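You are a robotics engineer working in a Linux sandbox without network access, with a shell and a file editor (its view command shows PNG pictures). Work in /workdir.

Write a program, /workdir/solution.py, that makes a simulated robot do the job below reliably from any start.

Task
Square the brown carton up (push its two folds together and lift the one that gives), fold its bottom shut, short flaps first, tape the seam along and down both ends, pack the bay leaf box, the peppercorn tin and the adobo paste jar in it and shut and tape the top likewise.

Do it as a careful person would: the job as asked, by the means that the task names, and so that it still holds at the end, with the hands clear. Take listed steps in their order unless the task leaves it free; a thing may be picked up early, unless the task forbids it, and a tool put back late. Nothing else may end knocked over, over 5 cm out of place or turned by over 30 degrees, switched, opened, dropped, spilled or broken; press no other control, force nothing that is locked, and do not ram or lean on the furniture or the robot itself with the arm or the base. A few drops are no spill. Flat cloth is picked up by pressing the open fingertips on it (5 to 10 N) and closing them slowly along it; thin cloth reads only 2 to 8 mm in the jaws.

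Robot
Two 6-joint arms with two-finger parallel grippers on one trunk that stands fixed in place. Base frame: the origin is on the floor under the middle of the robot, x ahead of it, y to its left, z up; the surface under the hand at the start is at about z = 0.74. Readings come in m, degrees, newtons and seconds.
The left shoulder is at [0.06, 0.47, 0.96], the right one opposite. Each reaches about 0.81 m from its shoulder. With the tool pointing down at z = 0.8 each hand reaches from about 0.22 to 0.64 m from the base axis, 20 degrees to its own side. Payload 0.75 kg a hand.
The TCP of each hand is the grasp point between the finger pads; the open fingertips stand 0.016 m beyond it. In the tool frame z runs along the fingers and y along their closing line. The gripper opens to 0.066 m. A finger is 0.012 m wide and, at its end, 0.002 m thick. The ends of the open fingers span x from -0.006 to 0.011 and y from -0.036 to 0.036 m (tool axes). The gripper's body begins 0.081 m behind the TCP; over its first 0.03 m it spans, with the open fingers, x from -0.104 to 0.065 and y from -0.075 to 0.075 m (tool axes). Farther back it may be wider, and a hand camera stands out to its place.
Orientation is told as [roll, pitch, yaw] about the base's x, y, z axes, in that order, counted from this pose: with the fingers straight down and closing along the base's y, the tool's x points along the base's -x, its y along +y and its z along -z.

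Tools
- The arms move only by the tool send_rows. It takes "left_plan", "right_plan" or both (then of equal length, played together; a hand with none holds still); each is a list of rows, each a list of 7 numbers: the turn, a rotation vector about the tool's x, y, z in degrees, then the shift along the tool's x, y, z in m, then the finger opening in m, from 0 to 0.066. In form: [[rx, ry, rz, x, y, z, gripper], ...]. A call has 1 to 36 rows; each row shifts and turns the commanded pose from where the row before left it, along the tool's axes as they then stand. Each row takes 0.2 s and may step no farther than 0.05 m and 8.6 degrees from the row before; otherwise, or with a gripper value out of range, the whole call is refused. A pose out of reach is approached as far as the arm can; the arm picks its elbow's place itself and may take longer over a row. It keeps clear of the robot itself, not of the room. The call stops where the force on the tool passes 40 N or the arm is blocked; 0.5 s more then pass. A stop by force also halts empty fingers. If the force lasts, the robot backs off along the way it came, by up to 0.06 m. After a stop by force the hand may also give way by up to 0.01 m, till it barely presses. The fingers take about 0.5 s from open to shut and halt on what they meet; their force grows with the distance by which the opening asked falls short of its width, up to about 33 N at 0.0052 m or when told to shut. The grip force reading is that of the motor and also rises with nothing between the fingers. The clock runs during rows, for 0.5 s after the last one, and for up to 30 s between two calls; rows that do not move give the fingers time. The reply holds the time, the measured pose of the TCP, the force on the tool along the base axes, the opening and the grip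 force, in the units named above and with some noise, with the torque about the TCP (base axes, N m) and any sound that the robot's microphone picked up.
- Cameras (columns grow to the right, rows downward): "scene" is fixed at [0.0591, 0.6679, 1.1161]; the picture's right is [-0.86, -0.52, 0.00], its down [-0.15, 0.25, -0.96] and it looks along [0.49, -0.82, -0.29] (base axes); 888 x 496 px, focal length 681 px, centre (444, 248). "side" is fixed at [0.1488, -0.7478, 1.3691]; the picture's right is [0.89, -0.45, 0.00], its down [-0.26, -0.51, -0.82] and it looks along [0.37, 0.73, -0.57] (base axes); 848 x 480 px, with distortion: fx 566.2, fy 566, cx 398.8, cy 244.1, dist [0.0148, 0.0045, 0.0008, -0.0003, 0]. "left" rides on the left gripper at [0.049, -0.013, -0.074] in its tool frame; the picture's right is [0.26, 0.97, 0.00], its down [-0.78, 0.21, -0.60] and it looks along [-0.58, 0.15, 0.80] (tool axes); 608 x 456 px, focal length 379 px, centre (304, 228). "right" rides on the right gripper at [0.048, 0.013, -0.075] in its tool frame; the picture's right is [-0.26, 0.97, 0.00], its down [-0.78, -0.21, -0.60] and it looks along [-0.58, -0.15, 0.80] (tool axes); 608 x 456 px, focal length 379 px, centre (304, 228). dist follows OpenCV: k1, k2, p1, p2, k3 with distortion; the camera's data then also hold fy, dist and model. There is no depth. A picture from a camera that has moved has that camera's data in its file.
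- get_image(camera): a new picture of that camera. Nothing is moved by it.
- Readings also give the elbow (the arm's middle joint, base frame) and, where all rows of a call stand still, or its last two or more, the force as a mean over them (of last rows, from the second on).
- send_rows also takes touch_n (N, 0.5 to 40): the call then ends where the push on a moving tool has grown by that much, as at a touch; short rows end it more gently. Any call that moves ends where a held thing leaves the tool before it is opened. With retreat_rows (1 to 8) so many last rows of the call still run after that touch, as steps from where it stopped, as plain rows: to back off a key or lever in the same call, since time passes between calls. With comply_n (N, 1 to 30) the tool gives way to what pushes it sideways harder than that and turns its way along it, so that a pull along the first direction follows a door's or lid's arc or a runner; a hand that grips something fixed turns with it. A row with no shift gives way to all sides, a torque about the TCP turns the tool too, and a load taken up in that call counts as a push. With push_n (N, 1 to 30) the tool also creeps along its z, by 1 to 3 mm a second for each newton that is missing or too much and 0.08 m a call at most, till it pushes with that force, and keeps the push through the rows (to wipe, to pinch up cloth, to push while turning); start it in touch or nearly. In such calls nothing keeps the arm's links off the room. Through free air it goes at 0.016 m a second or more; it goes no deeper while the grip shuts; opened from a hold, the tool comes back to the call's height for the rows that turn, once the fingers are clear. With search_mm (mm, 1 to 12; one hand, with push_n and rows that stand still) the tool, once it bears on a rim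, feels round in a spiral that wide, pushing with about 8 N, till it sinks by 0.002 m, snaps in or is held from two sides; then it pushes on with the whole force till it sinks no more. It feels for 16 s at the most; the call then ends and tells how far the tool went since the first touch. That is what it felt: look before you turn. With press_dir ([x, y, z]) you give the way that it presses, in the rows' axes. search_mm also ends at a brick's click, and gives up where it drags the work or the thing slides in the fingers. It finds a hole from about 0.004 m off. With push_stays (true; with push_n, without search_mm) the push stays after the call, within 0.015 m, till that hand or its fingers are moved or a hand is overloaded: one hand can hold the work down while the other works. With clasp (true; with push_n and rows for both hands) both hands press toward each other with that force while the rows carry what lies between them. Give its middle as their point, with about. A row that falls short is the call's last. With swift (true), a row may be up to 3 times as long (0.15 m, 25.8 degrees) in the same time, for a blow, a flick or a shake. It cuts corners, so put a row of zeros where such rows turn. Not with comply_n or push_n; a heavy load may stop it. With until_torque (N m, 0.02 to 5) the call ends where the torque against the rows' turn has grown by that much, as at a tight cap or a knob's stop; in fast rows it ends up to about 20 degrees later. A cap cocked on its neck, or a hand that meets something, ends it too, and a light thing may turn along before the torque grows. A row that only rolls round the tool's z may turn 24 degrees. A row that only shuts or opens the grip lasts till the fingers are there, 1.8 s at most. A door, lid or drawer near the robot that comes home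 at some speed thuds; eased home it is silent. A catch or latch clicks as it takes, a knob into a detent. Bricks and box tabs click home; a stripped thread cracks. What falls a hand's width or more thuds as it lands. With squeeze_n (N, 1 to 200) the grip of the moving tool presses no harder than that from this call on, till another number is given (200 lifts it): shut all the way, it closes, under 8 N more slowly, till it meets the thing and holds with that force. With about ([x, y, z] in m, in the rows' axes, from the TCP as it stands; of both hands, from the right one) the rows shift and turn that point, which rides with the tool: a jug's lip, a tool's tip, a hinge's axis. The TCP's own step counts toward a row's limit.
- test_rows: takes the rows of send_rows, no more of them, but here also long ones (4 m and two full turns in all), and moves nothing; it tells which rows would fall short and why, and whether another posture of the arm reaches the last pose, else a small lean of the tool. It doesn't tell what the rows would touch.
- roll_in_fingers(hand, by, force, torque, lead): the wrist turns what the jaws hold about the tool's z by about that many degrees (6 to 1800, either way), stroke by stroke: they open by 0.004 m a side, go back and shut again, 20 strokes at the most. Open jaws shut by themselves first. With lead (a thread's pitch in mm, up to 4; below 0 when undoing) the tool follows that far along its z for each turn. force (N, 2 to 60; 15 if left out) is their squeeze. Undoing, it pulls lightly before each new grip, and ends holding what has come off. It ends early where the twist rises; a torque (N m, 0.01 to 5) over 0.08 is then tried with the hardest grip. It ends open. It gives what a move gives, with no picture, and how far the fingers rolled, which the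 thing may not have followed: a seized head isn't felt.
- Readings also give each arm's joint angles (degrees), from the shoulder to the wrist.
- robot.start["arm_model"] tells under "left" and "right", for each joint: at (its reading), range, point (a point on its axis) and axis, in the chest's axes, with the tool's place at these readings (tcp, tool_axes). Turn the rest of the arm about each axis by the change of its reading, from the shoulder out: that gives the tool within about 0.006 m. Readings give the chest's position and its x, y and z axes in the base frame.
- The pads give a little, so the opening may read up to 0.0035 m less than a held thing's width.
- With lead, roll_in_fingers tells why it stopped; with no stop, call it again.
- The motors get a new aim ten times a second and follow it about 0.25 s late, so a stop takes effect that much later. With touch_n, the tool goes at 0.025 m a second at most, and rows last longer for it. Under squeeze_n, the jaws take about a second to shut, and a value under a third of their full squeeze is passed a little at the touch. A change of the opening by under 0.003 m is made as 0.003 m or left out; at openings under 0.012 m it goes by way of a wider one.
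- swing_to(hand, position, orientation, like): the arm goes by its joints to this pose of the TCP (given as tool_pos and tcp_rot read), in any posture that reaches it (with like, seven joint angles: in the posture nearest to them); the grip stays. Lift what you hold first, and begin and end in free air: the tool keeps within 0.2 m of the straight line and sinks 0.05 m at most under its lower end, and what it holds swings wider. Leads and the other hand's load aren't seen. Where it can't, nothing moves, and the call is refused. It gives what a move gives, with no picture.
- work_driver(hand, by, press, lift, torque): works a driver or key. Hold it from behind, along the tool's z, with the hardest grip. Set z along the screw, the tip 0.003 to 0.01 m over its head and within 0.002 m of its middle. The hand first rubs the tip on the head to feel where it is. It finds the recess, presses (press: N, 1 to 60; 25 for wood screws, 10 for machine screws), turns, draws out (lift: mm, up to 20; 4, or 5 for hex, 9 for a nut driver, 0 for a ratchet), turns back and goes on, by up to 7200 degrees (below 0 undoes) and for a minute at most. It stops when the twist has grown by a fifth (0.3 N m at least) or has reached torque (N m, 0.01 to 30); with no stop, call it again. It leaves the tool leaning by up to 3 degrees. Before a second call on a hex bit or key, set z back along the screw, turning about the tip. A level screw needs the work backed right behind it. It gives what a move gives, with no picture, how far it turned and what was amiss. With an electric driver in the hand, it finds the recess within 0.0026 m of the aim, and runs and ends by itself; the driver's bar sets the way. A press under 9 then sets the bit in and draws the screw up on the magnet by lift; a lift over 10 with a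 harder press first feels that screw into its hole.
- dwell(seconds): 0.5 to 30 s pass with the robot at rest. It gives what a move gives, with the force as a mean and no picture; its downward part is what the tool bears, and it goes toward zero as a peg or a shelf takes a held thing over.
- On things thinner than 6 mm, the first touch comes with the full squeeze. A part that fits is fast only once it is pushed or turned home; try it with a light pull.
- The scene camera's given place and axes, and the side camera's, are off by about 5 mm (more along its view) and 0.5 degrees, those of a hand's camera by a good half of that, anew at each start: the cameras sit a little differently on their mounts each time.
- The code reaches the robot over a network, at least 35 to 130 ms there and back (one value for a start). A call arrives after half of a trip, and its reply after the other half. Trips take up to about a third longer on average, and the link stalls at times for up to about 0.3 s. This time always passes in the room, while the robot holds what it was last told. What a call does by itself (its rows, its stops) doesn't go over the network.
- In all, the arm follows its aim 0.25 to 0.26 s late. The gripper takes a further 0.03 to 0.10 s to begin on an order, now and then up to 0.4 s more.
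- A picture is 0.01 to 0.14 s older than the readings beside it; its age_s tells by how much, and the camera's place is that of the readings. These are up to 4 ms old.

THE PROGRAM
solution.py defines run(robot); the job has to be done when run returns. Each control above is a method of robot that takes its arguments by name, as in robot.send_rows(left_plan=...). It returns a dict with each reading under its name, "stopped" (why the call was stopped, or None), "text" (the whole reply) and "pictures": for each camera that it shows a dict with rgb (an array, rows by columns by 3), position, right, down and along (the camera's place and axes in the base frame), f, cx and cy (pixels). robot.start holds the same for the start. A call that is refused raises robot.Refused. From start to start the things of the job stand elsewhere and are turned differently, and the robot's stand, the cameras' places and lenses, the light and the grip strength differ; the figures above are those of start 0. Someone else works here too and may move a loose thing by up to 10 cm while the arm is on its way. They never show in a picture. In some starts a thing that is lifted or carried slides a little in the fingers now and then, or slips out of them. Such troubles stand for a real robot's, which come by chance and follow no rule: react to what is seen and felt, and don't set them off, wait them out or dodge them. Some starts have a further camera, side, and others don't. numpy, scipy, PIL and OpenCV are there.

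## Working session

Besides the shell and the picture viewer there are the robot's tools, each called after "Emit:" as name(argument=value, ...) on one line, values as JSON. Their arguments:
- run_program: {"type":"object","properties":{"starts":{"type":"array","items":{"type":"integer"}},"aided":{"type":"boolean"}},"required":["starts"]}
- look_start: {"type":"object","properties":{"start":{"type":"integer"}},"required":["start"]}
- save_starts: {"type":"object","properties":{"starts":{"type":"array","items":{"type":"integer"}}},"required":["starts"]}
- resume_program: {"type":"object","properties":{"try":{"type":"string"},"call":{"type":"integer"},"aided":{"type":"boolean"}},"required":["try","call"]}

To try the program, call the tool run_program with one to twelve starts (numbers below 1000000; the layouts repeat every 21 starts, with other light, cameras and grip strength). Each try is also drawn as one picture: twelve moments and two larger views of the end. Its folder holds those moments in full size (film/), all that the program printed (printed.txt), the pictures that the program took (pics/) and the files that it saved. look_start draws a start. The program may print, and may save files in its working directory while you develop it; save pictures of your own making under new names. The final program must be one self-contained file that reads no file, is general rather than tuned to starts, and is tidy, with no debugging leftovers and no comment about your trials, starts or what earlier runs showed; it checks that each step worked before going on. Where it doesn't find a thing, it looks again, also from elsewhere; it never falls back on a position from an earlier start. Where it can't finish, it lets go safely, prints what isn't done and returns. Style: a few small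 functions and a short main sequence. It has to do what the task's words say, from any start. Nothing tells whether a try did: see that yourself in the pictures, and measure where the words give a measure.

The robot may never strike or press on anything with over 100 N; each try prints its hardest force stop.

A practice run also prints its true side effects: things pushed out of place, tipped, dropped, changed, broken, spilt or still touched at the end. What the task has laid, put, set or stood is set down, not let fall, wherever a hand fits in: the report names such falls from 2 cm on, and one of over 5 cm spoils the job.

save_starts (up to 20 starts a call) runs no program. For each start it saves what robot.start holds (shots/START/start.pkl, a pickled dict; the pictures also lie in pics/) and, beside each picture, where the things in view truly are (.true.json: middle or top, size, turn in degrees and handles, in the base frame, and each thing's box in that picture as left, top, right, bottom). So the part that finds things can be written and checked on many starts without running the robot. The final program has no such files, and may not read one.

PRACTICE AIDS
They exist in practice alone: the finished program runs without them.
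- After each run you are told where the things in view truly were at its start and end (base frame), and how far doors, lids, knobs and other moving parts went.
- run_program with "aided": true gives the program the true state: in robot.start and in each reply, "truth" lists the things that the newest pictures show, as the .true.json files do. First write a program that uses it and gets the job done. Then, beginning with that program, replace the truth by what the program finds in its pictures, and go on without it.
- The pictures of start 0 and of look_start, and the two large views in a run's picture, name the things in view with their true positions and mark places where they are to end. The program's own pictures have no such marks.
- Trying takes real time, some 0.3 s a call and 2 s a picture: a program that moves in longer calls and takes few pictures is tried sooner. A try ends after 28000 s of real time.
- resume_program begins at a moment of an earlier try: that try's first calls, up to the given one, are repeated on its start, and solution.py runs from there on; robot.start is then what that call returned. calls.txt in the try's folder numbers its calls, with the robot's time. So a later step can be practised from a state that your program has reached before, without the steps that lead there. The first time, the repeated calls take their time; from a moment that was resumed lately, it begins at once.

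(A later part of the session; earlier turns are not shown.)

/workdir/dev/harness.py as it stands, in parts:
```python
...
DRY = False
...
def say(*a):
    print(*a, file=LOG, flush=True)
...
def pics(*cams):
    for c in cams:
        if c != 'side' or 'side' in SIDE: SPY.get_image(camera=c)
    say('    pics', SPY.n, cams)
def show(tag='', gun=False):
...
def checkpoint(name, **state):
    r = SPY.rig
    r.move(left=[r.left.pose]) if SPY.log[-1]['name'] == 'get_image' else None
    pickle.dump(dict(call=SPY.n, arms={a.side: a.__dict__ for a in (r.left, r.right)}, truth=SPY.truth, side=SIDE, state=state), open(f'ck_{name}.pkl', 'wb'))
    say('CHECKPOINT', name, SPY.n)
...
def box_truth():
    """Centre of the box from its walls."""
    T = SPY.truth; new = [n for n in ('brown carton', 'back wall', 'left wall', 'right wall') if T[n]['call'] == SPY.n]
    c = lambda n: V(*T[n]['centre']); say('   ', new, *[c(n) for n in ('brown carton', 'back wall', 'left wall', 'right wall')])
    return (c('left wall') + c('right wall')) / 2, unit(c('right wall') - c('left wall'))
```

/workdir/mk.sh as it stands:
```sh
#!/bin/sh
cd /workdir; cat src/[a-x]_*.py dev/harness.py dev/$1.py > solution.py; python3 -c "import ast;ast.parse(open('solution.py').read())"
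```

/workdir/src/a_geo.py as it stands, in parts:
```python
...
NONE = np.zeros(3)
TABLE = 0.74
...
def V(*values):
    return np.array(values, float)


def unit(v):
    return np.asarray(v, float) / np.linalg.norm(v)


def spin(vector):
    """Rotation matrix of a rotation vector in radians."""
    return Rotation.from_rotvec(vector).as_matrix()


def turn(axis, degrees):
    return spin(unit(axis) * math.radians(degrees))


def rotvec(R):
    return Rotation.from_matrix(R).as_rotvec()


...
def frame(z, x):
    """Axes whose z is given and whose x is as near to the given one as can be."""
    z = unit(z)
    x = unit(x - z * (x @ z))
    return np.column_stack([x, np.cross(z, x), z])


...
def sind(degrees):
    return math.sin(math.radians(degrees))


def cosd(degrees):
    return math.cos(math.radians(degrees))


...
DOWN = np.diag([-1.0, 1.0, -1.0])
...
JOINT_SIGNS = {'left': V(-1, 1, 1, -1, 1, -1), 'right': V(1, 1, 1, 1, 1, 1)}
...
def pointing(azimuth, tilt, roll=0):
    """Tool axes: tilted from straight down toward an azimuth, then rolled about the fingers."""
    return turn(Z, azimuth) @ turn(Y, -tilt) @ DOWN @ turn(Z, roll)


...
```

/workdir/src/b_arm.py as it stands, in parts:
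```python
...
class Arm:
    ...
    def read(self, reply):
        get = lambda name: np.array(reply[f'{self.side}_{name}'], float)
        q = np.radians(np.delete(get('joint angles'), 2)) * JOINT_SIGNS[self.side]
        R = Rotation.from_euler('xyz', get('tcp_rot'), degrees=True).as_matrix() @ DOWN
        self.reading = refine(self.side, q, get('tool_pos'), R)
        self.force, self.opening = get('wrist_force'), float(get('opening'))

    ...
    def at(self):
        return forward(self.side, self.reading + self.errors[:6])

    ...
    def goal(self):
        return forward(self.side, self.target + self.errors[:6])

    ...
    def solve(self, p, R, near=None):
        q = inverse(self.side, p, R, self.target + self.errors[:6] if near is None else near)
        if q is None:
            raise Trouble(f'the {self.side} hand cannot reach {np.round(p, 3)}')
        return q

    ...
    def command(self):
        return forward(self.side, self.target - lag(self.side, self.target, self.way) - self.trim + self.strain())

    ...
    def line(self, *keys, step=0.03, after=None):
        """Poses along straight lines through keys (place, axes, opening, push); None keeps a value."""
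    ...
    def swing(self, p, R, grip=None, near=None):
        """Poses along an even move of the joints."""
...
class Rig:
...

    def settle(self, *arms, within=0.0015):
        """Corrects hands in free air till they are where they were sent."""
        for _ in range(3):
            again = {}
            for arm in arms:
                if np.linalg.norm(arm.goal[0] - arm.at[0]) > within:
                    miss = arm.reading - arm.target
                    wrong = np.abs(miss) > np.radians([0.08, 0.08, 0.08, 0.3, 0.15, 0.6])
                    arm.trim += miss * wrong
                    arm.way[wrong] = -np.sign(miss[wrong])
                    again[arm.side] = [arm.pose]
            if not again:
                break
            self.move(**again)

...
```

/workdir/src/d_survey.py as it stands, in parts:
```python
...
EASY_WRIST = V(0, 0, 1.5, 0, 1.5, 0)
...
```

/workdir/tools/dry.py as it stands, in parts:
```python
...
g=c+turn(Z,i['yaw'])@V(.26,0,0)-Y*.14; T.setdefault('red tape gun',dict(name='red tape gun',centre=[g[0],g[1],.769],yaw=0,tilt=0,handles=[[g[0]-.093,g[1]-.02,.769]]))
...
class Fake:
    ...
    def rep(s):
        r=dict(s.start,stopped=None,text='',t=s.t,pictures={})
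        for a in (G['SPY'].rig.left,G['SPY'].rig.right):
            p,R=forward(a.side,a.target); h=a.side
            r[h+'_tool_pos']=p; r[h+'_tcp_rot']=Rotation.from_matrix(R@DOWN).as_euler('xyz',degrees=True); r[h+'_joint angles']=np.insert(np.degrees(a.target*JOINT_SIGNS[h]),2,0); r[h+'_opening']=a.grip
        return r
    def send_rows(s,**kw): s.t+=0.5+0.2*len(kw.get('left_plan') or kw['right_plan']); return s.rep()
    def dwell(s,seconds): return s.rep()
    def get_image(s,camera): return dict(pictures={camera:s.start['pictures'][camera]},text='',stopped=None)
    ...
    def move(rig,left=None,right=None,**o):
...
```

View /workdir/view/a.png

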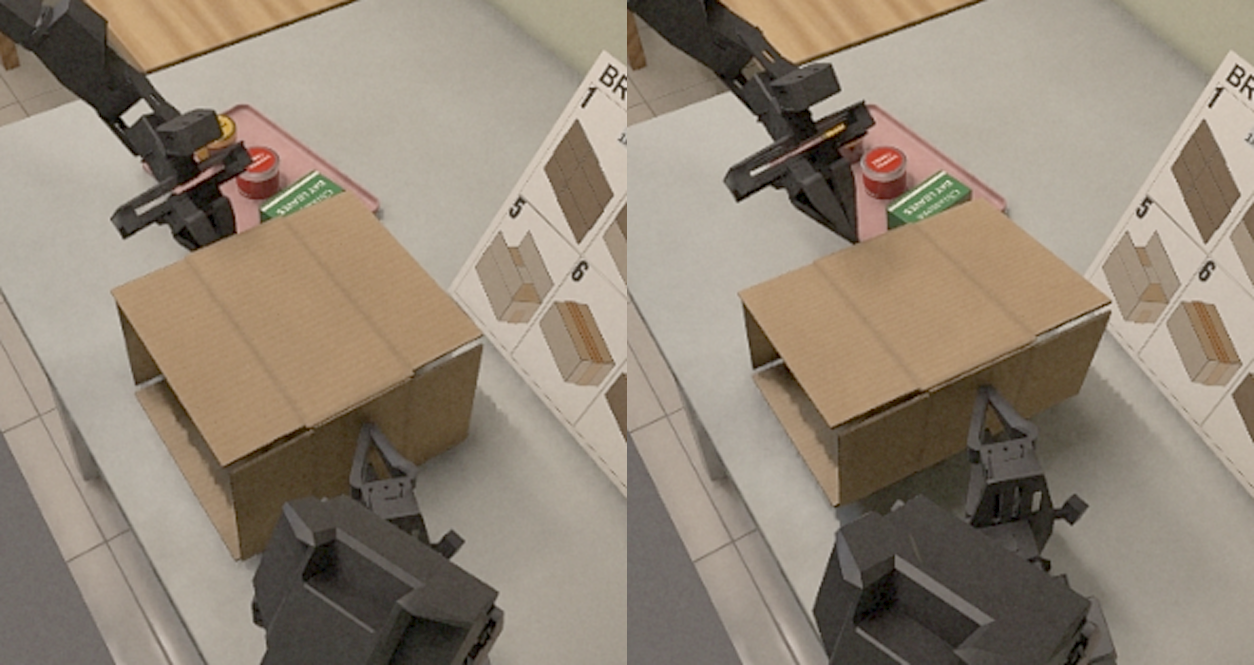

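```bash
cd /workdir; cat > dev/e9.py <<'E'
RESUME = ('017_start10', 'sq')
HALF = V(0.1135, 0.0507, 0.0785)
def main(rig, L, R, o, yaw):
    pics('side'); c0, u = box_truth(); B0 = frame(Z, u); c0 = c0 + Z * 0.012
    def hand(s, c, B, gap=0, force=0):
        if s < 0:
            Rt = pointing(az, tilt, roll); n = Rt.T @ B[:, 0]
            tip = V(-0.002 if n[0] < 0 else 0.007, np.sign(n[1]) * (op / 2 + 0.002) * (abs(n[1]) > 0.05), 0.016)
            return c - B[:, 0] * (HALF[0] + gap) - Rt @ tip, Rt, op, force * B[:, 0]
        Rt = frame(-s * X * cosd(20) + Y * sind(20), Y)
        return c + B @ (s * (HALF[0] + gap) * X - Rt @ V(-0.002, 0, 0.016)), B @ Rt, 0.06, -s * force * B[:, 0]
    up = lambda k, h: (k[0] + Z * h, *k[1:])
    both = lambda *a: rig.move(left=L.line(hand(-1, *a), step=0.004), right=R.line(hand(1, *a), step=0.004))
    az, tilt, roll, op = -90, 55, 0, 0.02
    rig.move(left=L.swing(*up(hand(-1, c0, B0, 0.04), 0.12)[:3], EASY_WRIST), right=R.swing(*up(hand(1, c0, B0, 0.04), 0.12)[:3], EASY_WRIST))
    for az, tilt, roll, op, F in ((-90, 55, 0, 0.02, 10), (-90, 55, 0, 0, 10), (-80, 55, 0, 0, 10), (-80, 55, 0, 0, 18), (-90, 75, 0, 0.02, 10), (-90, 55, 0, 0.02, 5)):
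        rig.move(left=L.line(hand(-1, c0, B0, 0.015)), right=R.line(hand(1, c0, B0, 0.015))); rig.settle(L, R)
        both(c0, B0); both(c0, B0, 0, 6); both(c0, B0, 0, F); show(f'{az} {tilt} {op} {F}'); a = [SPY.truth[n]['centre'][2] for n in ('left wall', 'right wall')]; h = L.at[0][2], R.at[0][2]
        both(c0 + Z * 0.016, B0, 0, F); SPY.dwell(seconds=2); show('up')
        say('      rise', [round(1000 * (SPY.truth[n]['centre'][2] - z)) for n, z in zip(('left wall', 'right wall'), a)], 'hands', round(1000 * (L.at[0][2] - h[0])), round(1000 * (R.at[0][2] - h[1])))
        both(c0, B0, 0, F); both(c0, B0); both(c0, B0, 0.012)
        if not DRY: pics('side'); c, u = box_truth(); c0 = V(*c[:2], c0[2]); B0 = frame(Z, u)
E
./mk.sh e9; python3 tools/dry.py 10
```

```text
10       rise [0, 0] hands 16 16 59.29999999999998
```

Emit:
resume_program(try="017_start10", call=65, aided=true)

```text
start 10: the program ran to its end; ended at 223 s after 79 calls; force stops 0; side effects: none; picture: runs/023_start10/film.png
truly, at the start (base frame, m): brown carton middle [0.423, -0.038, 0.742], turned -91.0 degrees; bay leaf box middle [0.579, 0.196, 0.762], turned -166.0 degrees; brown carton inside top [0.379, -0.037, 0.818], turned -91.0 degrees; peppercorn tin middle [0.565, 0.275, 0.764], turned -170.0 degrees; adobo paste jar middle [0.55, 0.353, 0.764], turned -170.0 degrees; pink tray middle [0.565, 0.275, 0.747], turned -170.0 degrees; brown carton left bottom flap middle [0.339, -0.001, 0.748], turned to 0.0 degrees (shut 90.0, open 0.0); brown carton front bottom flap middle [0.335, -0.036, 0.742], turned to 0.0 degrees (shut 90.0, open 0.0); brown carton left wall middle [0.424, -0.003, 0.748], turned to 2.0 degrees (shut 90.0, open 0.0); brown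 carton back bottom flap middle [0.332, -0.186, 0.751], turned to 0.0 degrees (shut 90.0, open 0.0); brown carton right bottom flap middle [0.335, -0.221, 0.744], turned to -0.0 degrees (shut 90.0, open 0.0); brown carton back wall middle [0.421, -0.188, 0.751], turned to 178.0 degrees (shut 90.0, open 0.0); brown carton left top flap middle [0.509, -0.004, 0.748], turned to 0.0 degrees (shut 90.0, open 0.0); brown carton right wall middle [0.42, -0.223, 0.744], turned to 2.0 degrees (shut 90.0, open 0.0); brown carton front top flap middle [0.512, -0.039, 0.742], turned to 0.0 degrees (shut 90.0, open 0.0); brown carton back top flap middle [0.51, -0.189, 0.751], turned to 0.0 degrees (shut 90.0, open 0.0)
truly, at the end (base frame, m): brown carton middle [0.444, -0.07, 0.742], turned -97.0 degrees; bay leaf box middle [0.579, 0.196, 0.762], turned -166.0 degrees; peppercorn tin middle [0.565, 0.275, 0.764], turned -170.0 degrees; adobo paste jar middle [0.55, 0.353, 0.764], turned -170.0 degrees; brown carton right wall middle [0.429, -0.185, 0.818], turned to 86.6 degrees (shut 90.0, open 0.0); brown carton left wall middle [0.457, 0.037, 0.819], turned to 86.6 degrees (shut 90.0, open 0.0); brown carton right bottom flap middle [0.345, -0.174, 0.818], turned to -0.0 degrees (shut 90.0, open 0.0); brown carton left top flap middle [0.542, 0.026, 0.819], turned to -0.0 degrees (shut 90.0, open 0.0); brown carton right top flap middle [0.513, -0.195, 0.818], turned to -0.0 degrees (shut 90.0, open 0.0); brown carton left bottom flap middle [0.373, 0.048, 0.819], turned to -0.0 degrees (shut 90.0, open 0.0); brown carton back wall middle [0.443, -0.078, 0.895], turned to 93.4 degrees (shut 90.0, open 0.0); brown carton back bottom flap middle [0.354, -0.067, 0.895],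 turned to 0.0 degrees (shut 90.0, open 0.0); brown carton back top flap middle [0.531, -0.089, 0.895], turned to 0.0 degrees (shut 90.0, open 0.0); brown carton front bottom flap middle [0.356, -0.058, 0.742], turned to 0.4 degrees (shut 90.0, open 0.0); brown carton front top flap middle [0.532, -0.081, 0.742], turned to 0.0 degrees (shut 90.0, open 0.0); pink tray middle [0.565, 0.275, 0.747], turned -170.0 degrees
truly, parts that move: brown carton left bottom flap turns from 90 (shut) to 0 (open) degrees: 0 at the start, 0 to 0 on the way, -0 at the end; brown carton front bottom flap turns from 90 (shut) to 0 (open) degrees: 0 at the start, 0 to 0.4 on the way, 0.4 at the end; brown carton left wall turns from 90 (shut) to 0 (open) degrees: 2 at the start, 2 to 90.4 on the way, 86.6 at the end; brown carton back bottom flap turns from 90 (shut) to 0 (open) degrees: 0 at the start, 0 to 0 on the way, 0 at the end; brown carton right bottom flap turns from 90 (shut) to 0 (open) degrees: -0 at the start, -0 to -0 on the way, -0 at the end; brown carton back wall turns from 90 (shut) to 0 (open) degrees: 178 at the start, 89.6 to 178 on the way, 93.4 at the end; brown carton left top flap turns from 90 (shut) to 0 (open) degrees: 0 at the start, 0 to 0 on the way, -0 at the end; brown carton right wall turns from 90 (shut) to 0 (open) degrees: 2 at the start, 2 to 90.4 on the way, 86.6 at the end
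```

```bash
cd /workdir; ./lg | grep -v "brown carton\|pics" | sed 's/b -*0\/-*0\/0\/0 t -*0\/-*0\/0\/0//'
```

```text
runs/023_start10
[74] -90 55 0.02 10 t=142 l:e4/-1/1 F-5/12/2 o20 r:e2/-0/1 F-3/-9/0 o60 w 90.0  434/-32/742 -91/0
[76] up t=146 l:e3/-1/1 F4/8/-8 o20 r:e0/-0/-2 F4/-7/-11 o60 w 86.5  433/-33/749 -91/4
      rise [0, 13] hands 16 13
[87] -90 55 0 10 t=157 l:e3/0/-0 F-2/12/2 r:e0/1/-2 F-5/-10/4 o60 w 90.4  436/-39/742 -92/0
[89] up t=161 l:e4/-0/1 F7/5/-7 r:e1/1/-1 F6/-6/-10 o60 w 85.7  437/-40/750 -92/4
      rise [0, 17] hands 17 17
[100] -80 55 0 10 t=171 l:e1/1/-2 F-2/11/2 r:e2/1/1 F-4/-10/-4 o60 w 90.4  439/-47/742 -93/0
[102] up t=175 l:e2/0/0 F3/6/-7 r:e-0/2/0 F4/-6/-10 o60 w 86.3  439/-47/750 -94/4
      rise [0, 15] hands 18 15
[113] -80 55 0 18 t=186 l:e1/-1/-3 F2/14/-1 r:e1/1/0 F-5/-16/-2 o60 w 90.4  444/-55/742 -96/0
[115] up t=190 l:e3/-2/4 F10/10/-6 r:e0/1/1 F4/-12/-9 o60 w 85.5  443/-55/750 -96/4
      rise [0, 17] hands 23 17
[125] -90 75 0.02 10 t=200 l:e0/-0/-1 F2/9/1 o20 r:e-1/1/-1 F-5/-9/2 o60 w 89.9  444/-62/742 -97/0
[127] up t=204 l:e-3/-1/-3 F11/3/-9 o20 r:e-1/1/-1 F5/-6/-11 o60 w 89.6  442/-63/757 -96/1
      rise [14, 16] hands 14 16
[138] -90 55 0.02 5 t=215 l:e2/0/2 F-6/10/4 o20 r:e2/-1/-3 F-5/-7/2 o60 w 85.8  444/-62/742 -96/0
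[140] up t=219 l:e-1/-1/1 F2/2/-7 o20 r:e2/-0/-2 F5/-2/-10 o60 w 85.8  444/-71/750 -97/4
      rise [0, 17] hands 14 17
```

```bash
cd /workdir; cat > dev/e8.py <<'E'
RESUME = ('017_start10', 'sq')
HALF = V(0.1135, 0.0507, 0.0785)
FC = 10
def quarter(rig, c0, B0, c1, B1, off):
    L, R = rig.left, rig.right
    def hand(s, c, B, gap=0, force=0):
        u = B[:, 0]; c = c + B @ off
        if s < 0: Rt = frame(u * cosd(15) - Z * sind(15), -Z); return c - u * (HALF[0] + gap) - Rt @ V(-0.002, 0, 0.016), Rt, 0, force * u
        Rt = frame(-X * cosd(15) + Y * sind(15), Y)
        return c + B @ ((HALF[0] + gap) * X - Rt @ V(-0.002, 0, 0.016)), B @ Rt, 0.06, -force * u
    up = lambda k, h: (k[0] + Z * h, *k[1:])
    both = lambda *a: rig.move(left=L.line(hand(-1, *a), step=0.007), right=R.line(hand(1, *a), step=0.007))
    rig.move(left=L.swing(*up(hand(-1, c0, B0, 0.04), 0.12)[:3], EASY_WRIST), right=R.swing(*up(hand(1, c0, B0, 0.04), 0.12)[:3], EASY_WRIST))
    rig.move(left=L.line(hand(-1, c0, B0, 0.02)), right=R.line(hand(1, c0, B0, 0.02))); rig.settle(L, R); show('beside')
    both(c0, B0); both(c0, B0, 0, FC); show('clasp')
    w = rotvec(B1 @ B0.T); hi0, hi1 = V(*c0[:2], TABLE + 0.165), V(*c1[:2], TABLE + 0.165)
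    path = [(c0 + (hi0 - c0) * t, B0) for t in np.linspace(0, 1, 10)[1:]] + [(hi0 + (hi1 - hi0) * t, spin(w * t) @ B0) for t in np.linspace(0, 1, 19)[1:]]
    for i in range(0, 27, 9):
        rig.move(left=[hand(-1, c, B, 0, FC) for c, B in path[i:i + 9]], right=[hand(1, c, B, 0, FC) for c, B in path[i:i + 9]]); show('turn')
    pics('side')
    both(c1, B1, 0, FC); show('down')
    both(c1, B1); both(c1, B1, 0.025); pics('side'); show('free')
def main(rig, L, R, o, yaw):
    pics('side'); c0, u = box_truth(); B0 = frame(Z, u)
    S = turn(Z, -105); c1 = V(0.42, -0.16, TABLE + 0.126)
    quarter(rig, c0, B0, c1, S @ turn(X, -90), V(0, 0, 0.012))
    c, u = (c1, S[:, 0]) if DRY else box_truth(); S = frame(Z, u); rim = V(*c[:2], TABLE + 0.178); W = lambda a, b, z: rim + S @ V(a, b, z)
    checkpoint('inv', rim=rim, S=S)
E
./mk.sh e8; python3 tools/dry.py 10 v | cut -c1-150 | grep -v "jump [01]$"
```

```text
66 591 l span 0.401 wx 0.43 wz 1.00 114>109 -49>-92 53>65 111>131 min|j5| 53 jump 7
66 591 r span 0.498 wx 0.38 wz 0.95 79>126 13>116 69>76 34>117 min|j5| 69 jump 4
67 592 l span 0.412 wx 0.43 wz 0.88 109>106 -92>-101 65>66 131>148 min|j5| 65 jump 4
67 592 r span 0.357 wx 0.38 wz 0.83 126>119 116>122 76>83 117>102 min|j5| 76 jump 5
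70 597 l span 0.419 wx 0.43 wz 0.89 104>105 -103>-97 64>62 147>135 min|j5| 62 jump 2
70 597 r span 0.359 wx 0.38 wz 0.84 118>123 125>123 81>75 102>112 min|j5| 75 jump 2
71 597 l span 0.486 wx 0.44 wz 0.97 105>85 -97>-87 62>61 135>120 min|j5| 60 jump 3
71 597 r span 0.336 wx 0.35 wz 0.92 123>132 123>114 75>72 112>156 min|j5| 72 jump 5
72 597 l span 0.557 wx 0.48 wz 0.96 85>58 -87>-83 61>66 120>109 min|j5| 61 jump 3
   unreachable right [ 0.4101 -0.2454  0.9068] span 0.293
72 597 r span 0.298 wx 0.35 wz 0.94 132>133 114>111 72>71 156>167 min|j5| 71 jump 6
^^^^^^^^^^^^^^^^^^
  File "solution.py", line 203, in row
    q = self.solve(p, R) - self.errors[:6]
        ~~~~~~~~~~^^^^^^
  File "solution.py", line 189, in solve
    raise Trouble(f'the {self.side} hand cannot reach {np.round(p, 3)}')
Trouble: the right hand cannot reach [ 0.41  -0.245  0.907]

10 Trouble: the right hand cannot reach [ 0.41  -0.245  0.907] 14.400000000000002
```

```bash
cd /workdir; python3 - <<'E'
s=open('src/b_arm.py').read()
s=s.replace('''    def settle(self''','''    def reposture(self, arm, p, R, near):
        """Goes to a pose in the posture nearest to near, also with the wrist bent the other way."""
        q = arm.solve(p, R, near) - arm.errors[:6]
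        arm.target, arm.way, arm.push = q, np.sign(q - arm.target), NONE
        arm.aim = p, R = arm.command()
        reply = self.robot.swing_to(
            hand=arm.side, position=p.tolist(), like=np.insert(np.degrees(q * JOINT_SIGNS[arm.side]), 2, 0).tolist(),
            orientation=Rotation.from_matrix(R @ DOWN).as_euler('xyz', degrees=True).tolist())
        arm.read(reply)

    def settle(self''')
open('src/b_arm.py','w').write(s)
s=open('tools/dry.py').read()
s=s.replace("    def dwell(s","    def swing_to(s,**kw): return s.rep()\n    def dwell(s")
open('tools/dry.py','w').write(s)
s=open('dev/e8.py').read()
s=s.replace("""    rig.move(left=L.swing(*up(hand(-1, c0, B0, 0.04), 0.12)[:3], EASY_WRIST), right=R.swing(*up(hand(1, c0, B0, 0.04), 0.12)[:3], EASY_WRIST))
""","""    rig.move(right=R.line((R.goal[0] + Z * 0.06,)))
    rig.reposture(R, *up(hand(1, c0, B0, 0.08), 0.16)[:2], V(0, 0, 1.5, -1, -1.3, -1)); show('reposture')
    rig.move(left=L.swing(*up(hand(-1, c0, B0, 0.04), 0.12)[:3], EASY_WRIST), right=R.line(up(hand(1, c0, B0, 0.04), 0.12)))
""")
open('dev/e8.py','w').write(s)
E
./mk.sh e8; python3 tools/dry.py 10 v | cut -c1-150 | grep -v "jump [01]$"
```

```text
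66 601 r span 0.530 wx 0.42 wz 1.19 79>69 13>13 69>80 34>37 min|j5| 69 jump 5
68 603 l span 0.401 wx 0.43 wz 1.00 114>109 -49>-92 53>65 111>131 min|j5| 53 jump 7
68 603 r span 0.327 wx 0.38 wz 0.95 127>126 -72>-64 -77>-76 -56>-63 min|j5| 76 jump 4
69 604 l span 0.412 wx 0.43 wz 0.88 109>106 -92>-101 65>66 131>148 min|j5| 65 jump 4
69 604 r span 0.357 wx 0.38 wz 0.83 126>119 -64>-58 -76>-83 -63>-78 min|j5| 76 jump 5
72 609 l span 0.419 wx 0.43 wz 0.89 104>105 -103>-97 64>62 147>135 min|j5| 62 jump 2
72 609 r span 0.359 wx 0.38 wz 0.84 118>123 -55>-57 -81>-75 -78>-68 min|j5| 75 jump 2
73 609 l span 0.486 wx 0.44 wz 0.97 105>85 -97>-87 62>61 135>120 min|j5| 60 jump 3
73 609 r span 0.336 wx 0.35 wz 0.92 123>132 -57>-66 -75>-72 -68>-24 min|j5| 72 jump 5
74 609 l span 0.557 wx 0.48 wz 0.96 85>58 -87>-83 61>66 120>109 min|j5| 61 jump 3
74 609 r span 0.298 wx 0.35 wz 0.94 132>135 -66>-84 -72>-70 -24>28 min|j5| 70 jump 6
10 CHECKPOINT inv 81 17.999999999999996
```

Emit:
resume_program(try="017_start10", call=65, aided=true)

```text
start 10: the program ran to its end; ended at 153 s after 18 calls; force stops 0; side effects: parcel back top is still touched; picture: runs/024_start10/film.png
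truly, at the start (base frame, m): brown carton middle [0.423, -0.038, 0.742], turned -91.0 degrees; bay leaf box middle [0.579, 0.196, 0.762], turned -166.0 degrees; brown carton inside top [0.379, -0.037, 0.818], turned -91.0 degrees; peppercorn tin middle [0.565, 0.275, 0.764], turned -170.0 degrees; adobo paste jar middle [0.55, 0.353, 0.764], turned -170.0 degrees; pink tray middle [0.565, 0.275, 0.747], turned -170.0 degrees; brown carton left bottom flap middle [0.339, -0.001, 0.748], turned to 0.0 degrees (shut 90.0, open 0.0); brown carton front bottom flap middle [0.335, -0.036, 0.742], turned to 0.0 degrees (shut 90.0, open 0.0); brown carton left wall middle [0.424, -0.003, 0.748], turned to 2.0 degrees (shut 90.0, open 0.0); brown carton back bottom flap middle [0.332, -0.186, 0.751], turned to 0.0 degrees (shut 90.0, open 0.0); brown carton right bottom flap middle [0.335, -0.221, 0.744], turned to -0.0 degrees (shut 90.0, open 0.0); brown carton back wall middle [0.421, -0.188, 0.751], turned to 178.0 degrees (shut 90.0, open 0.0); brown carton left top flap middle [0.509, -0.004, 0.748], turned to 0.0 degrees (shut 90.0, open 0.0); brown carton right wall middle [0.42, -0.223, 0.744], turned to 2.0 degrees (shut 90.0, open 0.0); brown carton front top flap middle [0.512, -0.039, 0.742], turned to 0.0 degrees (shut 90.0, open 0.0); brown carton back top flap middle [0.51, -0.189, 0.751], turned to 0.0 degrees (shut 90.0, open 0.0)
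truly, at the end (base frame, m): brown carton middle [0.399, -0.006, 0.742], turned -88.0 degrees; bay leaf box middle [0.579, 0.196, 0.762], turned -166.0 degrees; brown carton inside top [0.355, -0.007, 0.818], turned -88.0 degrees; peppercorn tin middle [0.565, 0.275, 0.764], turned -170.0 degrees; adobo paste jar middle [0.55, 0.353, 0.764], turned -170.0 degrees; brown carton back top flap middle [0.492, -0.105, 0.854], turned to 1.3 degrees (shut 90.0, open 0.0); brown carton left top flap middle [0.482, 0.057, 0.8], turned to 0.0 degrees (shut 90.0, open 0.0); brown carton back wall middle [0.403, -0.108, 0.855], turned to 133.1 degrees (shut 90.0, open 0.0); brown carton left wall middle [0.397, 0.054, 0.8], turned to 46.9 degrees (shut 90.0, open 0.0); brown carton front top flap middle [0.488, -0.003, 0.743], turned to 1.1 degrees (shut 90.0, open 0.0); brown carton right wall middle [0.405, -0.168, 0.797], turned to 46.9 degrees (shut 90.0, open 0.0); brown carton right top flap middle [0.49, -0.165, 0.797], turned to -0.0 degrees (shut 90.0, open 0.0); brown carton right bottom flap middle [0.32, -0.171, 0.797], turned to 0.0 degrees (shut 90.0, open 0.0); brown carton back bottom flap middle [0.314, -0.111, 0.855], turned to 0.1 degrees (shut 90.0, open 0.0); brown carton left bottom flap middle [0.312, 0.051, 0.8], turned to -0.0 degrees (shut 90.0, open 0.0); red tape gun middle [0.456, -0.462, 0.769], turned -9.0 degrees
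truly, parts that move: brown carton left bottom flap turns from 90 (shut) to 0 (open) degrees: 0 at the start, 0 to 0 on the way, -0 at the end; brown carton front bottom flap turns from 90 (shut) to 0 (open) degrees: 0 at the start, 0 to 0.6 on the way, 0.6 at the end; brown carton left wall turns from 90 (shut) to 0 (open) degrees: 2 at the start, 2 to 89.8 on the way, 46.9 at the end; brown carton back bottom flap turns from 90 (shut) to 0 (open) degrees: 0 at the start, 0 to 0.1 on the way, 0.1 at the end; brown carton right bottom flap turns from 90 (shut) to 0 (open) degrees: -0 at the start, -0 to -0 on the way, 0 at the end; brown carton back wall turns from 90 (shut) to 0 (open) degrees: 178 at the start, 90.2 to 178 on the way, 133.1 at the end; brown carton left top flap turns from 90 (shut) to 0 (open) degrees: 0 at the start, 0 to 0 on the way, 0 at the end; brown carton right wall turns from 90 (shut) to 0 (open) degrees: 2 at the start, 2 to 89.8 on the way, 46.9 at the end
```

```bash
cd /workdir; ./lg; ./last 2 2 600
```

```text
runs/024_start10
    pics 66 ('side',)
    ['brown carton', 'back wall', 'left wall', 'right wall'] [ 0.432 -0.024  0.742] [ 0.432 -0.033  0.895] [0.433 0.083 0.819] [ 0.432 -0.14   0.818]
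[68] reposture t=133 l:e-1/-0/-1 F-0/0/-0 r:e-1/1/-1 F10/2/-6 o66 w 86.6 b -0/-0/0/0 t -0/-0/0/0 432/-24/742 -90/0
[72] beside t=138 l:e1/1/-0 F7/-2/-8 r:e-1/0/-1 F-5/-1/6 o60 w 86.6 b -0/-0/0/0 t -0/-0/0/0 432/-24/742 -90/0
[74] clasp t=140 l:e3/-1/1 F-3/10/2 r:e-0/1/-2 F-7/-10/7 o60 w 89.8 b -0/-0/0/0 t -0/-0/0/0 433/-31/742 -91/0
[75] turn t=143 l:e-1/0/-3 F7/5/-8 r:e-4/1/-2 F7/-5/-9 o60 w 89.3 b -0/-0/0/0 t -0/-0/0/0 429/-31/826 -91/1
[76] turn t=145 l:e-23/-21/2 F-8/6/3 r:e-10/12/-1 F6/2/-9 o60 w 76.7 b -0/0/1/0 t 0/-0/1/0 385/-34/742 -87/0
[77] turn t=148 l:e-31/-25/2 F-11/8/4 r:e-7/10/0 F6/1/-7 o60 w 62.9 b -0/0/1/0 t 0/-0/1/0 386/-35/742 -87/0
    pics 78 ('side',)
[79] down t=149 l:e-31/-28/9 F-10/8/5 r:e-5/10/1 F-7/-0/4 o60 w 50.0 b -0/0/1/0 t 0/-0/1/0 385/-26/742 -87/0
    pics 82 ('side',)
[82] free t=152 l:e1/-0/2 F14/-11/-8 r:e-3/-1/-5 F7/0/-9 o60 w 46.8 b -0/0/1/0 t 0/-0/1/1 399/-6/742 -88/0
    ['brown carton', 'back wall', 'left wall', 'right wall'] [ 0.399 -0.006  0.742] [ 0.403 -0.108  0.855] [0.397 0.054 0.8  ] [ 0.405 -0.169  0.797]
CHECKPOINT inv 83
```

```bash
cd /workdir; python3 - <<'E'
s=open('dev/e8.py').read()
s=s.replace("""    for i in range(0, 27, 9):
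        rig.move(left=[hand(-1, c, B, 0, FC) for c, B in path[i:i + 9]], right=[hand(1, c, B, 0, FC) for c, B in path[i:i + 9]]); show('turn')
""","""    for i, j in ((0, 9), *zip(range(9, 27, 2), range(11, 29, 2))):
        rig.move(left=[hand(-1, c, B, 0, FC) for c, B in path[i:j]], right=[hand(1, c, B, 0, FC) for c, B in path[i:j]]); show('turn')
        if DRY: continue
        pics('side'); T = SPY.truth; g = lambda n: V(*T[n]['centre']); z = unit(g('back wall') - g('brown carton')); u = unit(g('right wall') - g('left wall')); Bt = frame(z, u)
        say('      L on wall', (Bt.T @ (L.at[0] + L.at[1] @ V(-0.002, 0, 0.016) - g('left wall')) * 1000).round(), 'R', (Bt.T @ (R.at[0] + R.at[1] @ V(-0.002, 0, 0.016) - g('right wall')) * 1000).round(), np.degrees(rotvec(Bt.T @ path[j - 1][1])).round())
        if T['brown carton']['centre'][2] < 0.76: raise Trouble
""")
open('dev/e8.py','w').write(s)
E
./mk.sh e8
```

```text
(no output)
```

Emit:
resume_program(try="017_start10", call=65, aided=true)

```text
start 10: the program ran to its end; ended at 147 s after 19 calls; force stops 0; side effects: none; picture: runs/025_start10/film.png
truly, at the start (base frame, m): brown carton middle [0.423, -0.038, 0.742], turned -91.0 degrees; bay leaf box middle [0.579, 0.196, 0.762], turned -166.0 degrees; brown carton inside top [0.379, -0.037, 0.818], turned -91.0 degrees; peppercorn tin middle [0.565, 0.275, 0.764], turned -170.0 degrees; adobo paste jar middle [0.55, 0.353, 0.764], turned -170.0 degrees; pink tray middle [0.565, 0.275, 0.747], turned -170.0 degrees; brown carton left bottom flap middle [0.339, -0.001, 0.748], turned to 0.0 degrees (shut 90.0, open 0.0); brown carton front bottom flap middle [0.335, -0.036, 0.742], turned to 0.0 degrees (shut 90.0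, open 0.0); brown carton left wall middle [0.424, -0.003, 0.748], turned to 2.0 degrees (shut 90.0, open 0.0); brown carton back bottom flap middle [0.332, -0.186, 0.751], turned to 0.0 degrees (shut 90.0, open 0.0); brown carton right bottom flap middle [0.335, -0.221, 0.744], turned to -0.0 degrees (shut 90.0, open 0.0); brown carton back wall middle [0.421, -0.188, 0.751], turned to 178.0 degrees (shut 90.0, open 0.0); brown carton left top flap middle [0.509, -0.004, 0.748], turned to 0.0 degrees (shut 90.0, open 0.0); brown carton right wall middle [0.42, -0.223, 0.744], turned to 2.0 degrees (shut 90.0, open 0.0); brown carton front top flap middle [0.512, -0.039, 0.742], turned to 0.0 degrees (shut 90.0, open 0.0); brown carton back top flap middle [0.51, -0.189, 0.751], turned to 0.0 degrees (shut 90.0, open 0.0)
truly, at the end (base frame, m): brown carton middle [0.379, -0.013, 0.742], turned -84.0 degrees; bay leaf box middle [0.579, 0.196, 0.762], turned -166.0 degrees; peppercorn tin middle [0.565, 0.275, 0.764], turned -170.0 degrees; adobo paste jar middle [0.55, 0.353, 0.764], turned -170.0 degrees; brown carton back top flap middle [0.47, -0.036, 0.892], turned to 0.1 degrees (shut 90.0, open 0.0); brown carton back wall middle [0.382, -0.044, 0.892], turned to 102.3 degrees (shut 90.0, open 0.0); brown carton right wall middle [0.391, -0.14, 0.817], turned to 77.7 degrees (shut 90.0, open 0.0); brown carton left top flap middle [0.454, 0.091, 0.817], turned to 0.0 degrees (shut 90.0, open 0.0); brown carton left wall middle [0.369, 0.083, 0.817], turned to 77.7 degrees (shut 90.0, open 0.0); brown carton right top flap middle [0.476, -0.131, 0.816], turned to -0.0 degrees (shut 90.0, open 0.0); brown carton right bottom flap middle [0.307, -0.148, 0.816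], turned to -0.0 degrees (shut 90.0, open 0.0); brown carton back bottom flap middle [0.294, -0.053, 0.892], turned to 0.1 degrees (shut 90.0, open 0.0); brown carton front top flap middle [0.467, -0.004, 0.743], turned to 1.2 degrees (shut 90.0, open 0.0); brown carton left bottom flap middle [0.285, 0.074, 0.817], turned to 0.0 degrees (shut 90.0, open 0.0); brown carton front bottom flap middle [0.29, -0.022, 0.742], turned to 0.7 degrees (shut 90.0, open 0.0); red tape gun middle [0.456, -0.462, 0.769], turned -9.0 degrees
truly, parts that move: brown carton left bottom flap turns from 90 (shut) to 0 (open) degrees: 0 at the start, 0 to 0 on the way, 0 at the end; brown carton front bottom flap turns from 90 (shut) to 0 (open) degrees: 0 at the start, 0 to 0.7 on the way, 0.7 at the end; brown carton left wall turns from 90 (shut) to 0 (open) degrees: 2 at the start, 2 to 92.5 on the way, 77.7 at the end; brown carton back bottom flap turns from 90 (shut) to 0 (open) degrees: 0 at the start, 0 to 0.1 on the way, 0.1 at the end; brown carton right bottom flap turns from 90 (shut) to 0 (open) degrees: -0 at the start, -0 to -0 on the way, -0 at the end; brown carton back wall turns from 90 (shut) to 0 (open) degrees: 178 at the start, 87.5 to 178 on the way, 102.3 at the end; brown carton left top flap turns from 90 (shut) to 0 (open) degrees: 0 at the start, 0 to 0 on the way, 0 at the end; brown carton right wall turns from 90 (shut) to 0 (open) degrees: 2 at the start, 2 to 92.5 on the way, 77.7 at the end
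ter(rig, c0, B0, c1, S @ turn(X, -90), V(0, 0, 0.012))
    ~~~~~~~^^^^^^^^^^^^^^^^^^^^^^^^^^^^^^^^^^^^^^^^^^^^^^^^^^^
  File "solution.py", line 613, in quarter
    if T['brown carton']['centre'][2] < 0.76: raise Trouble
                                              ^^^^^^^^^^^^^
<run_path>.Trouble
```

```bash
cd /workdir; ./lg | grep -v pics | sed -n 6,30p; ./last 4 2 600
```

```text
[75] turn t=143 l:e-2/-1/-2 F8/4/-7 r:e-3/0/-2 F8/-5/-10 o60 w 91.1 b -0/-0/0/0 t -0/-0/0/0 427/-32/825 -91/1
      L on wall [-4.  1. 12.] R [-2.  2. 15.] [1. 0. 0.]
[77] turn t=144 l:e0/1/-0 F-6/11/3 r:e-4/2/-2 F6/-4/-10 o60 w 92.2 b -0/-0/0/0 t -0/-0/0/0 413/-43/827 -93/11
      L on wall [-4.  1. 12.] R [-2.  1. 16.] [1. 0. 1.]
[79] turn t=145 l:e2/1/-1 F-7/12/3 r:e-4/3/-2 F6/-5/-10 o60 w 92.3 b -0/-0/0/0 t -0/-0/0/0 399/-55/830 -95/21
      L on wall [-4.  2. 12.] R [-2.  2. 16.] [0. 0. 2.]
[81] turn t=146 l:e1/0/-0 F-6/14/3 r:e-4/2/-2 F6/-6/-10 o60 w 91.8 b -0/-0/0/0 t -0/-0/0/0 389/-68/832 -99/30
      L on wall [ -5. -23.  44.] R [-3.  1. 16.] [1. 0. 7.]
[83] turn t=147 l:e-24/-21/2 F-9/6/2 r:e-11/13/1 F6/3/-7 o60 w 77.7 b 0/-0/1/0 t 0/-0/1/0 379/-13/742 -84/0
      L on wall [ 61.  47. 120.] R [ 30.  14. 100.] [-38.  -4. -15.]
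Traceback (most recent call last):
  File "solution.py", line 578, in run
    try: main(rig, rig.left, rig.right, **(ck['state'] if ck else {}))
         ~~~~^^^^^^^^^^^^^^^^^^^^^^^^^^^^^^^^^^^^^^^^^^^^^^^^^^^^^^^^^
  File "solution.py", line 620, in main
    quarter(rig, c0, B0, c1, S @ turn(X, -90), V(0, 0, 0.012))
    ~~~~~~~^^^^^^^^^^^^^^^^^^^^^^^^^^^^^^^^^^^^^^^^^^^^^^^^^^^
  File "solution.py", line 613, in quarter
    if T['brown carton']['centre'][2] < 0.76: raise Trouble
                                              ^^^^^^^^^^^^^
<run_path>.Trouble
```

```bash
cd /workdir; cat > dev/e9.py <<'E'
RESUME = ('017_start10', 'sq')
HALF = V(0.1135, 0.0507, 0.0785)
def main(rig, L, R, o, yaw):
    pics('side'); c0, u = box_truth(); B0 = frame(Z, u); c0 = c0 + Z * 0.02
    def hand(s, c, B, gap=0, force=0):
        if s < 0:
            Rt = B @ pointing(dy, 90 - dx, 0); n = Rt.T @ B[:, 0]
            tip = V(-0.002 if n[0] < 0 else 0.007, np.sign(n[1]) * (op / 2 + 0.002) * (abs(n[1]) > 0.02), 0.016)
            return c - B[:, 0] * (HALF[0] + gap) - Rt @ tip, Rt, op, force * B[:, 0]
        Rt = frame(-s * X * cosd(15) + Y * sind(15), Y)
        return c + B @ (s * (HALF[0] + gap) * X - Rt @ V(-0.002, 0, 0.016)), B @ Rt, 0.06, -s * force * B[:, 0]
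    up = lambda k, h: (k[0] + Z * h, *k[1:])
    both = lambda *a: rig.move(left=L.line(hand(-1, *a), step=0.004), right=R.line(hand(1, *a), step=0.004))
    dx, dy, op, F = 15, 0, 0, 10; c1, B1 = c0 - Y * 0.04, B0
    rig.move(left=L.swing(*up(hand(-1, c0, B0, 0.04), 0.12)[:3], EASY_WRIST), right=R.swing(*up(hand(1, c0, B0, 0.04), 0.12)[:3], EASY_WRIST))
    for dx, dy, op in [(15, 0, 0.02)] + [(a, b, o) for o in (0, 0.015) for a in (5, 15, 25) for b in (-14, -7, 0, 7, 14, 25)] + [(30, 0, .04), (35, 0, .04), (25, 0, .04)]:
        rig.move(left=L.line(hand(-1, c0, B0, 0.012)), right=R.line(hand(1, c0, B0, 0.012))); rig.settle(L, R, within=0.003)
        rig.move(left=L.line(hand(-1, c0, B0), hand(-1, c0, B0, 0, F), step=0.004), right=R.line(hand(1, c0, B0), hand(1, c0, B0, 0, F), step=0.004)); a = [SPY.truth[n]['centre'][2] for n in ('left wall', 'right wall')]
        both(c0 + Z * 0.012, B0, 0, F); SPY.dwell(seconds=1); r = [round(1000 * (SPY.truth[n]['centre'][2] - z)) for n, z in zip(('left wall', 'right wall'), a)]
        say('RES', dx, dy, op, 'rise', r, SPY.truth['left wall']['now'])
        if r[0] > 5: both(c1 + Z * 0.012, B1, 0, F); c0, B0 = c1, B1
        both(c0, B0, 0, F); both(c0, B0); both(c0, B0, 0.012)
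        if not DRY: g = lambda n: V(*SPY.truth[n]['centre']); c0 = V(*(g('left wall') + g('right wall'))[:2] / 2, c0[2]); B0 = frame(Z, g('right wall') - g('left wall'))
E
./mk.sh e9; python3 tools/dry.py 10
```

```text
^^^^^^^^^^^^^^^^^^^^^^
  File "solution.py", line 203, in row
    q = self.solve(p, R) - self.errors[:6]
        ~~~~~~~~~~^^^^^^
  File "solution.py", line 189, in solve
    raise Trouble(f'the {self.side} hand cannot reach {np.round(p, 3)}')
Trouble: the left hand cannot reach [0.428 0.112 0.838]

10 Trouble: the left hand cannot reach [0.428 0.112 0.838] 48.90000000000003
```

Emit:
resume_program(try="017_start10", call=65, aided=true)

```text
start 10: the program ran to its end; ended at 201 s after 53 calls; force stops 0; side effects: none; picture: runs/026_start10/film.png
truly, at the start (base frame, m): brown carton middle [0.423, -0.038, 0.742], turned -91.0 degrees; bay leaf box middle [0.579, 0.196, 0.762], turned -166.0 degrees; brown carton inside top [0.379, -0.037, 0.818], turned -91.0 degrees; peppercorn tin middle [0.565, 0.275, 0.764], turned -170.0 degrees; adobo paste jar middle [0.55, 0.353, 0.764], turned -170.0 degrees; pink tray middle [0.565, 0.275, 0.747], turned -170.0 degrees; brown carton left bottom flap middle [0.339, -0.001, 0.748], turned to 0.0 degrees (shut 90.0, open 0.0); brown carton front bottom flap middle [0.335, -0.036, 0.742], turned to 0.0 degrees (shut 90.0, open 0.0); brown carton left wall middle [0.424, -0.003, 0.748], turned to 2.0 degrees (shut 90.0, open 0.0); brown carton back bottom flap middle [0.332, -0.186, 0.751], turned to 0.0 degrees (shut 90.0, open 0.0); brown carton right bottom flap middle [0.335, -0.221, 0.744], turned to -0.0 degrees (shut 90.0, open 0.0); brown carton back wall middle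 [0.421, -0.188, 0.751], turned to 178.0 degrees (shut 90.0, open 0.0); brown carton left top flap middle [0.509, -0.004, 0.748], turned to 0.0 degrees (shut 90.0, open 0.0); brown carton right wall middle [0.42, -0.223, 0.744], turned to 2.0 degrees (shut 90.0, open 0.0); brown carton front top flap middle [0.512, -0.039, 0.742], turned to 0.0 degrees (shut 90.0, open 0.0); brown carton back top flap middle [0.51, -0.189, 0.751], turned to 0.0 degrees (shut 90.0, open 0.0)
truly, at the end (base frame, m): brown carton middle [0.433, -0.077, 0.742], turned -89.0 degrees; bay leaf box middle [0.579, 0.196, 0.762], turned -166.0 degrees; peppercorn tin middle [0.565, 0.275, 0.764], turned -170.0 degrees; adobo paste jar middle [0.55, 0.353, 0.764], turned -170.0 degrees; brown carton right wall middle [0.435, -0.193, 0.818], turned to 86.6 degrees (shut 90.0, open 0.0); brown carton left wall middle [0.432, 0.03, 0.819], turned to 86.6 degrees (shut 90.0, open 0.0); brown carton right bottom flap middle [0.35, -0.194, 0.818], turned to -0.0 degrees (shut 90.0, open 0.0); brown carton left top flap middle [0.517, 0.032, 0.819], turned to -0.0 degrees (shut 90.0, open 0.0); brown carton left bottom flap middle [0.347, 0.029, 0.819], turned to -0.0 degrees (shut 90.0, open 0.0); brown carton right top flap middle [0.52, -0.192, 0.818], turned to -0.0 degrees (shut 90.0, open 0.0); brown carton back wall middle [0.434, -0.086, 0.895], turned to 93.4 degrees (shut 90.0, open 0.0); brown carton back bottom flap middle [0.345, -0.087, 0.895], turned to 0.0 degrees (shut 90.0, open 0.0); brown carton back top flap middle [0.522, -0.084, 0.895], turned to 0.0 degrees (shut 90.0, open 0.0); brown carton front top flap middle [0.522, -0.076, 0.742], turned to 0.0 degrees (shut 90.0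, open 0.0); brown carton front bottom flap middle [0.345, -0.078, 0.742], turned to 0.4 degrees (shut 90.0, open 0.0); red tape gun middle [0.456, -0.462, 0.769], turned -9.0 degrees
truly, parts that move: brown carton left bottom flap turns from 90 (shut) to 0 (open) degrees: 0 at the start, 0 to 0 on the way, -0 at the end; brown carton front bottom flap turns from 90 (shut) to 0 (open) degrees: 0 at the start, 0 to 0.4 on the way, 0.4 at the end; brown carton left wall turns from 90 (shut) to 0 (open) degrees: 2 at the start, 2 to 90.4 on the way, 86.6 at the end; brown carton back bottom flap turns from 90 (shut) to 0 (open) degrees: 0 at the start, 0 to 0 on the way, 0 at the end; brown carton right bottom flap turns from 90 (shut) to 0 (open) degrees: -0 at the start, -0 to -0 on the way, -0 at the end; brown carton back wall turns from 90 (shut) to 0 (open) degrees: 178 at the start, 89.6 to 178 on the way, 93.4 at the end; brown carton left top flap turns from 90 (shut) to 0 (open) degrees: 0 at the start, 0 to 0 on the way, -0 at the end; brown carton right wall turns from 90 (shut) to 0 (open) degrees: 2 at the start, 2 to 90.4 on the way, 86.6 at the end
^^^^^^^^^^^
  File "solution.py", line 203, in row
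    q = self.solve(p, R) - self.errors[:6]
        ~~~~~~~~~~^^^^^^
  File "solution.py", line 189, in solve
    raise Trouble(f'the {self.side} hand cannot reach {np.round(p, 3)}')
<run_path>.Trouble: the left hand cannot reach [0.427 0.059 0.838]
```

```bash
cd /workdir; ./lg | grep  "RES\|rror\|Trou" | sed 's/RES //;s/rise//' | paste - - - - - -
```

```text
15 0 0.02  [7, 12] 88.6	5 -14 0  [11, 12] 89.8	5 -7 0  [8, 13] 88.5	5 0 0  [7, 12] 88.6	5 7 0  [6, 12] 88.7	5 14 0  [4, 14] 87.4
    q = self.solve(p, R) - self.errors[:6]	    raise Trouble(f'the {self.side} hand cannot reach {np.round(p, 3)}')	<run_path>.Trouble: the left hand cannot reach [0.427 0.059 0.838]			
```

```bash
cd /workdir; python3 - <<'E'
s=open('dev/e9.py').read()
s=s.replace("""    rig.move(left=L.swing(*up(hand(-1, c0, B0, 0.04), 0.12)[:3], EASY_WRIST), right=R.swing""","""    rig.reposture(L, *up(hand(-1, c0, B0, 0.08), 0.16)[:2], V(0, 0, 1.5, 1.3, -1.2, -0.5))
    rig.move(left=L.line(up(hand(-1, c0, B0, 0.04), 0.12)), right=R.swing""")
s=s.replace("for n in ('left wall', 'right wall')]\n        both(c0 + Z * 0.012","for n in ('left wall', 'right wall')]; h = L.at[0][2]\n        both(c0 + Z * 0.016")
s=s.replace("say('RES', dx, dy, op, 'rise', r, SPY.truth['left wall']['now'])","say('RES', dx, dy, int(op * 1000), f'{r[0]}/{(L.at[0][2] - h) * 1000:.0f}')")
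s=s.replace("c1 + Z * 0.012","c1 + Z * 0.016").replace("c0 - Y * 0.04","c0 - Y * 0.05")
open('dev/e9.py','w').write(s)
E
./mk.sh e9; python3 tools/dry.py 10 | tail -1
```

```text
10 RES 25 0 40 0/16 308.1000000000003
```

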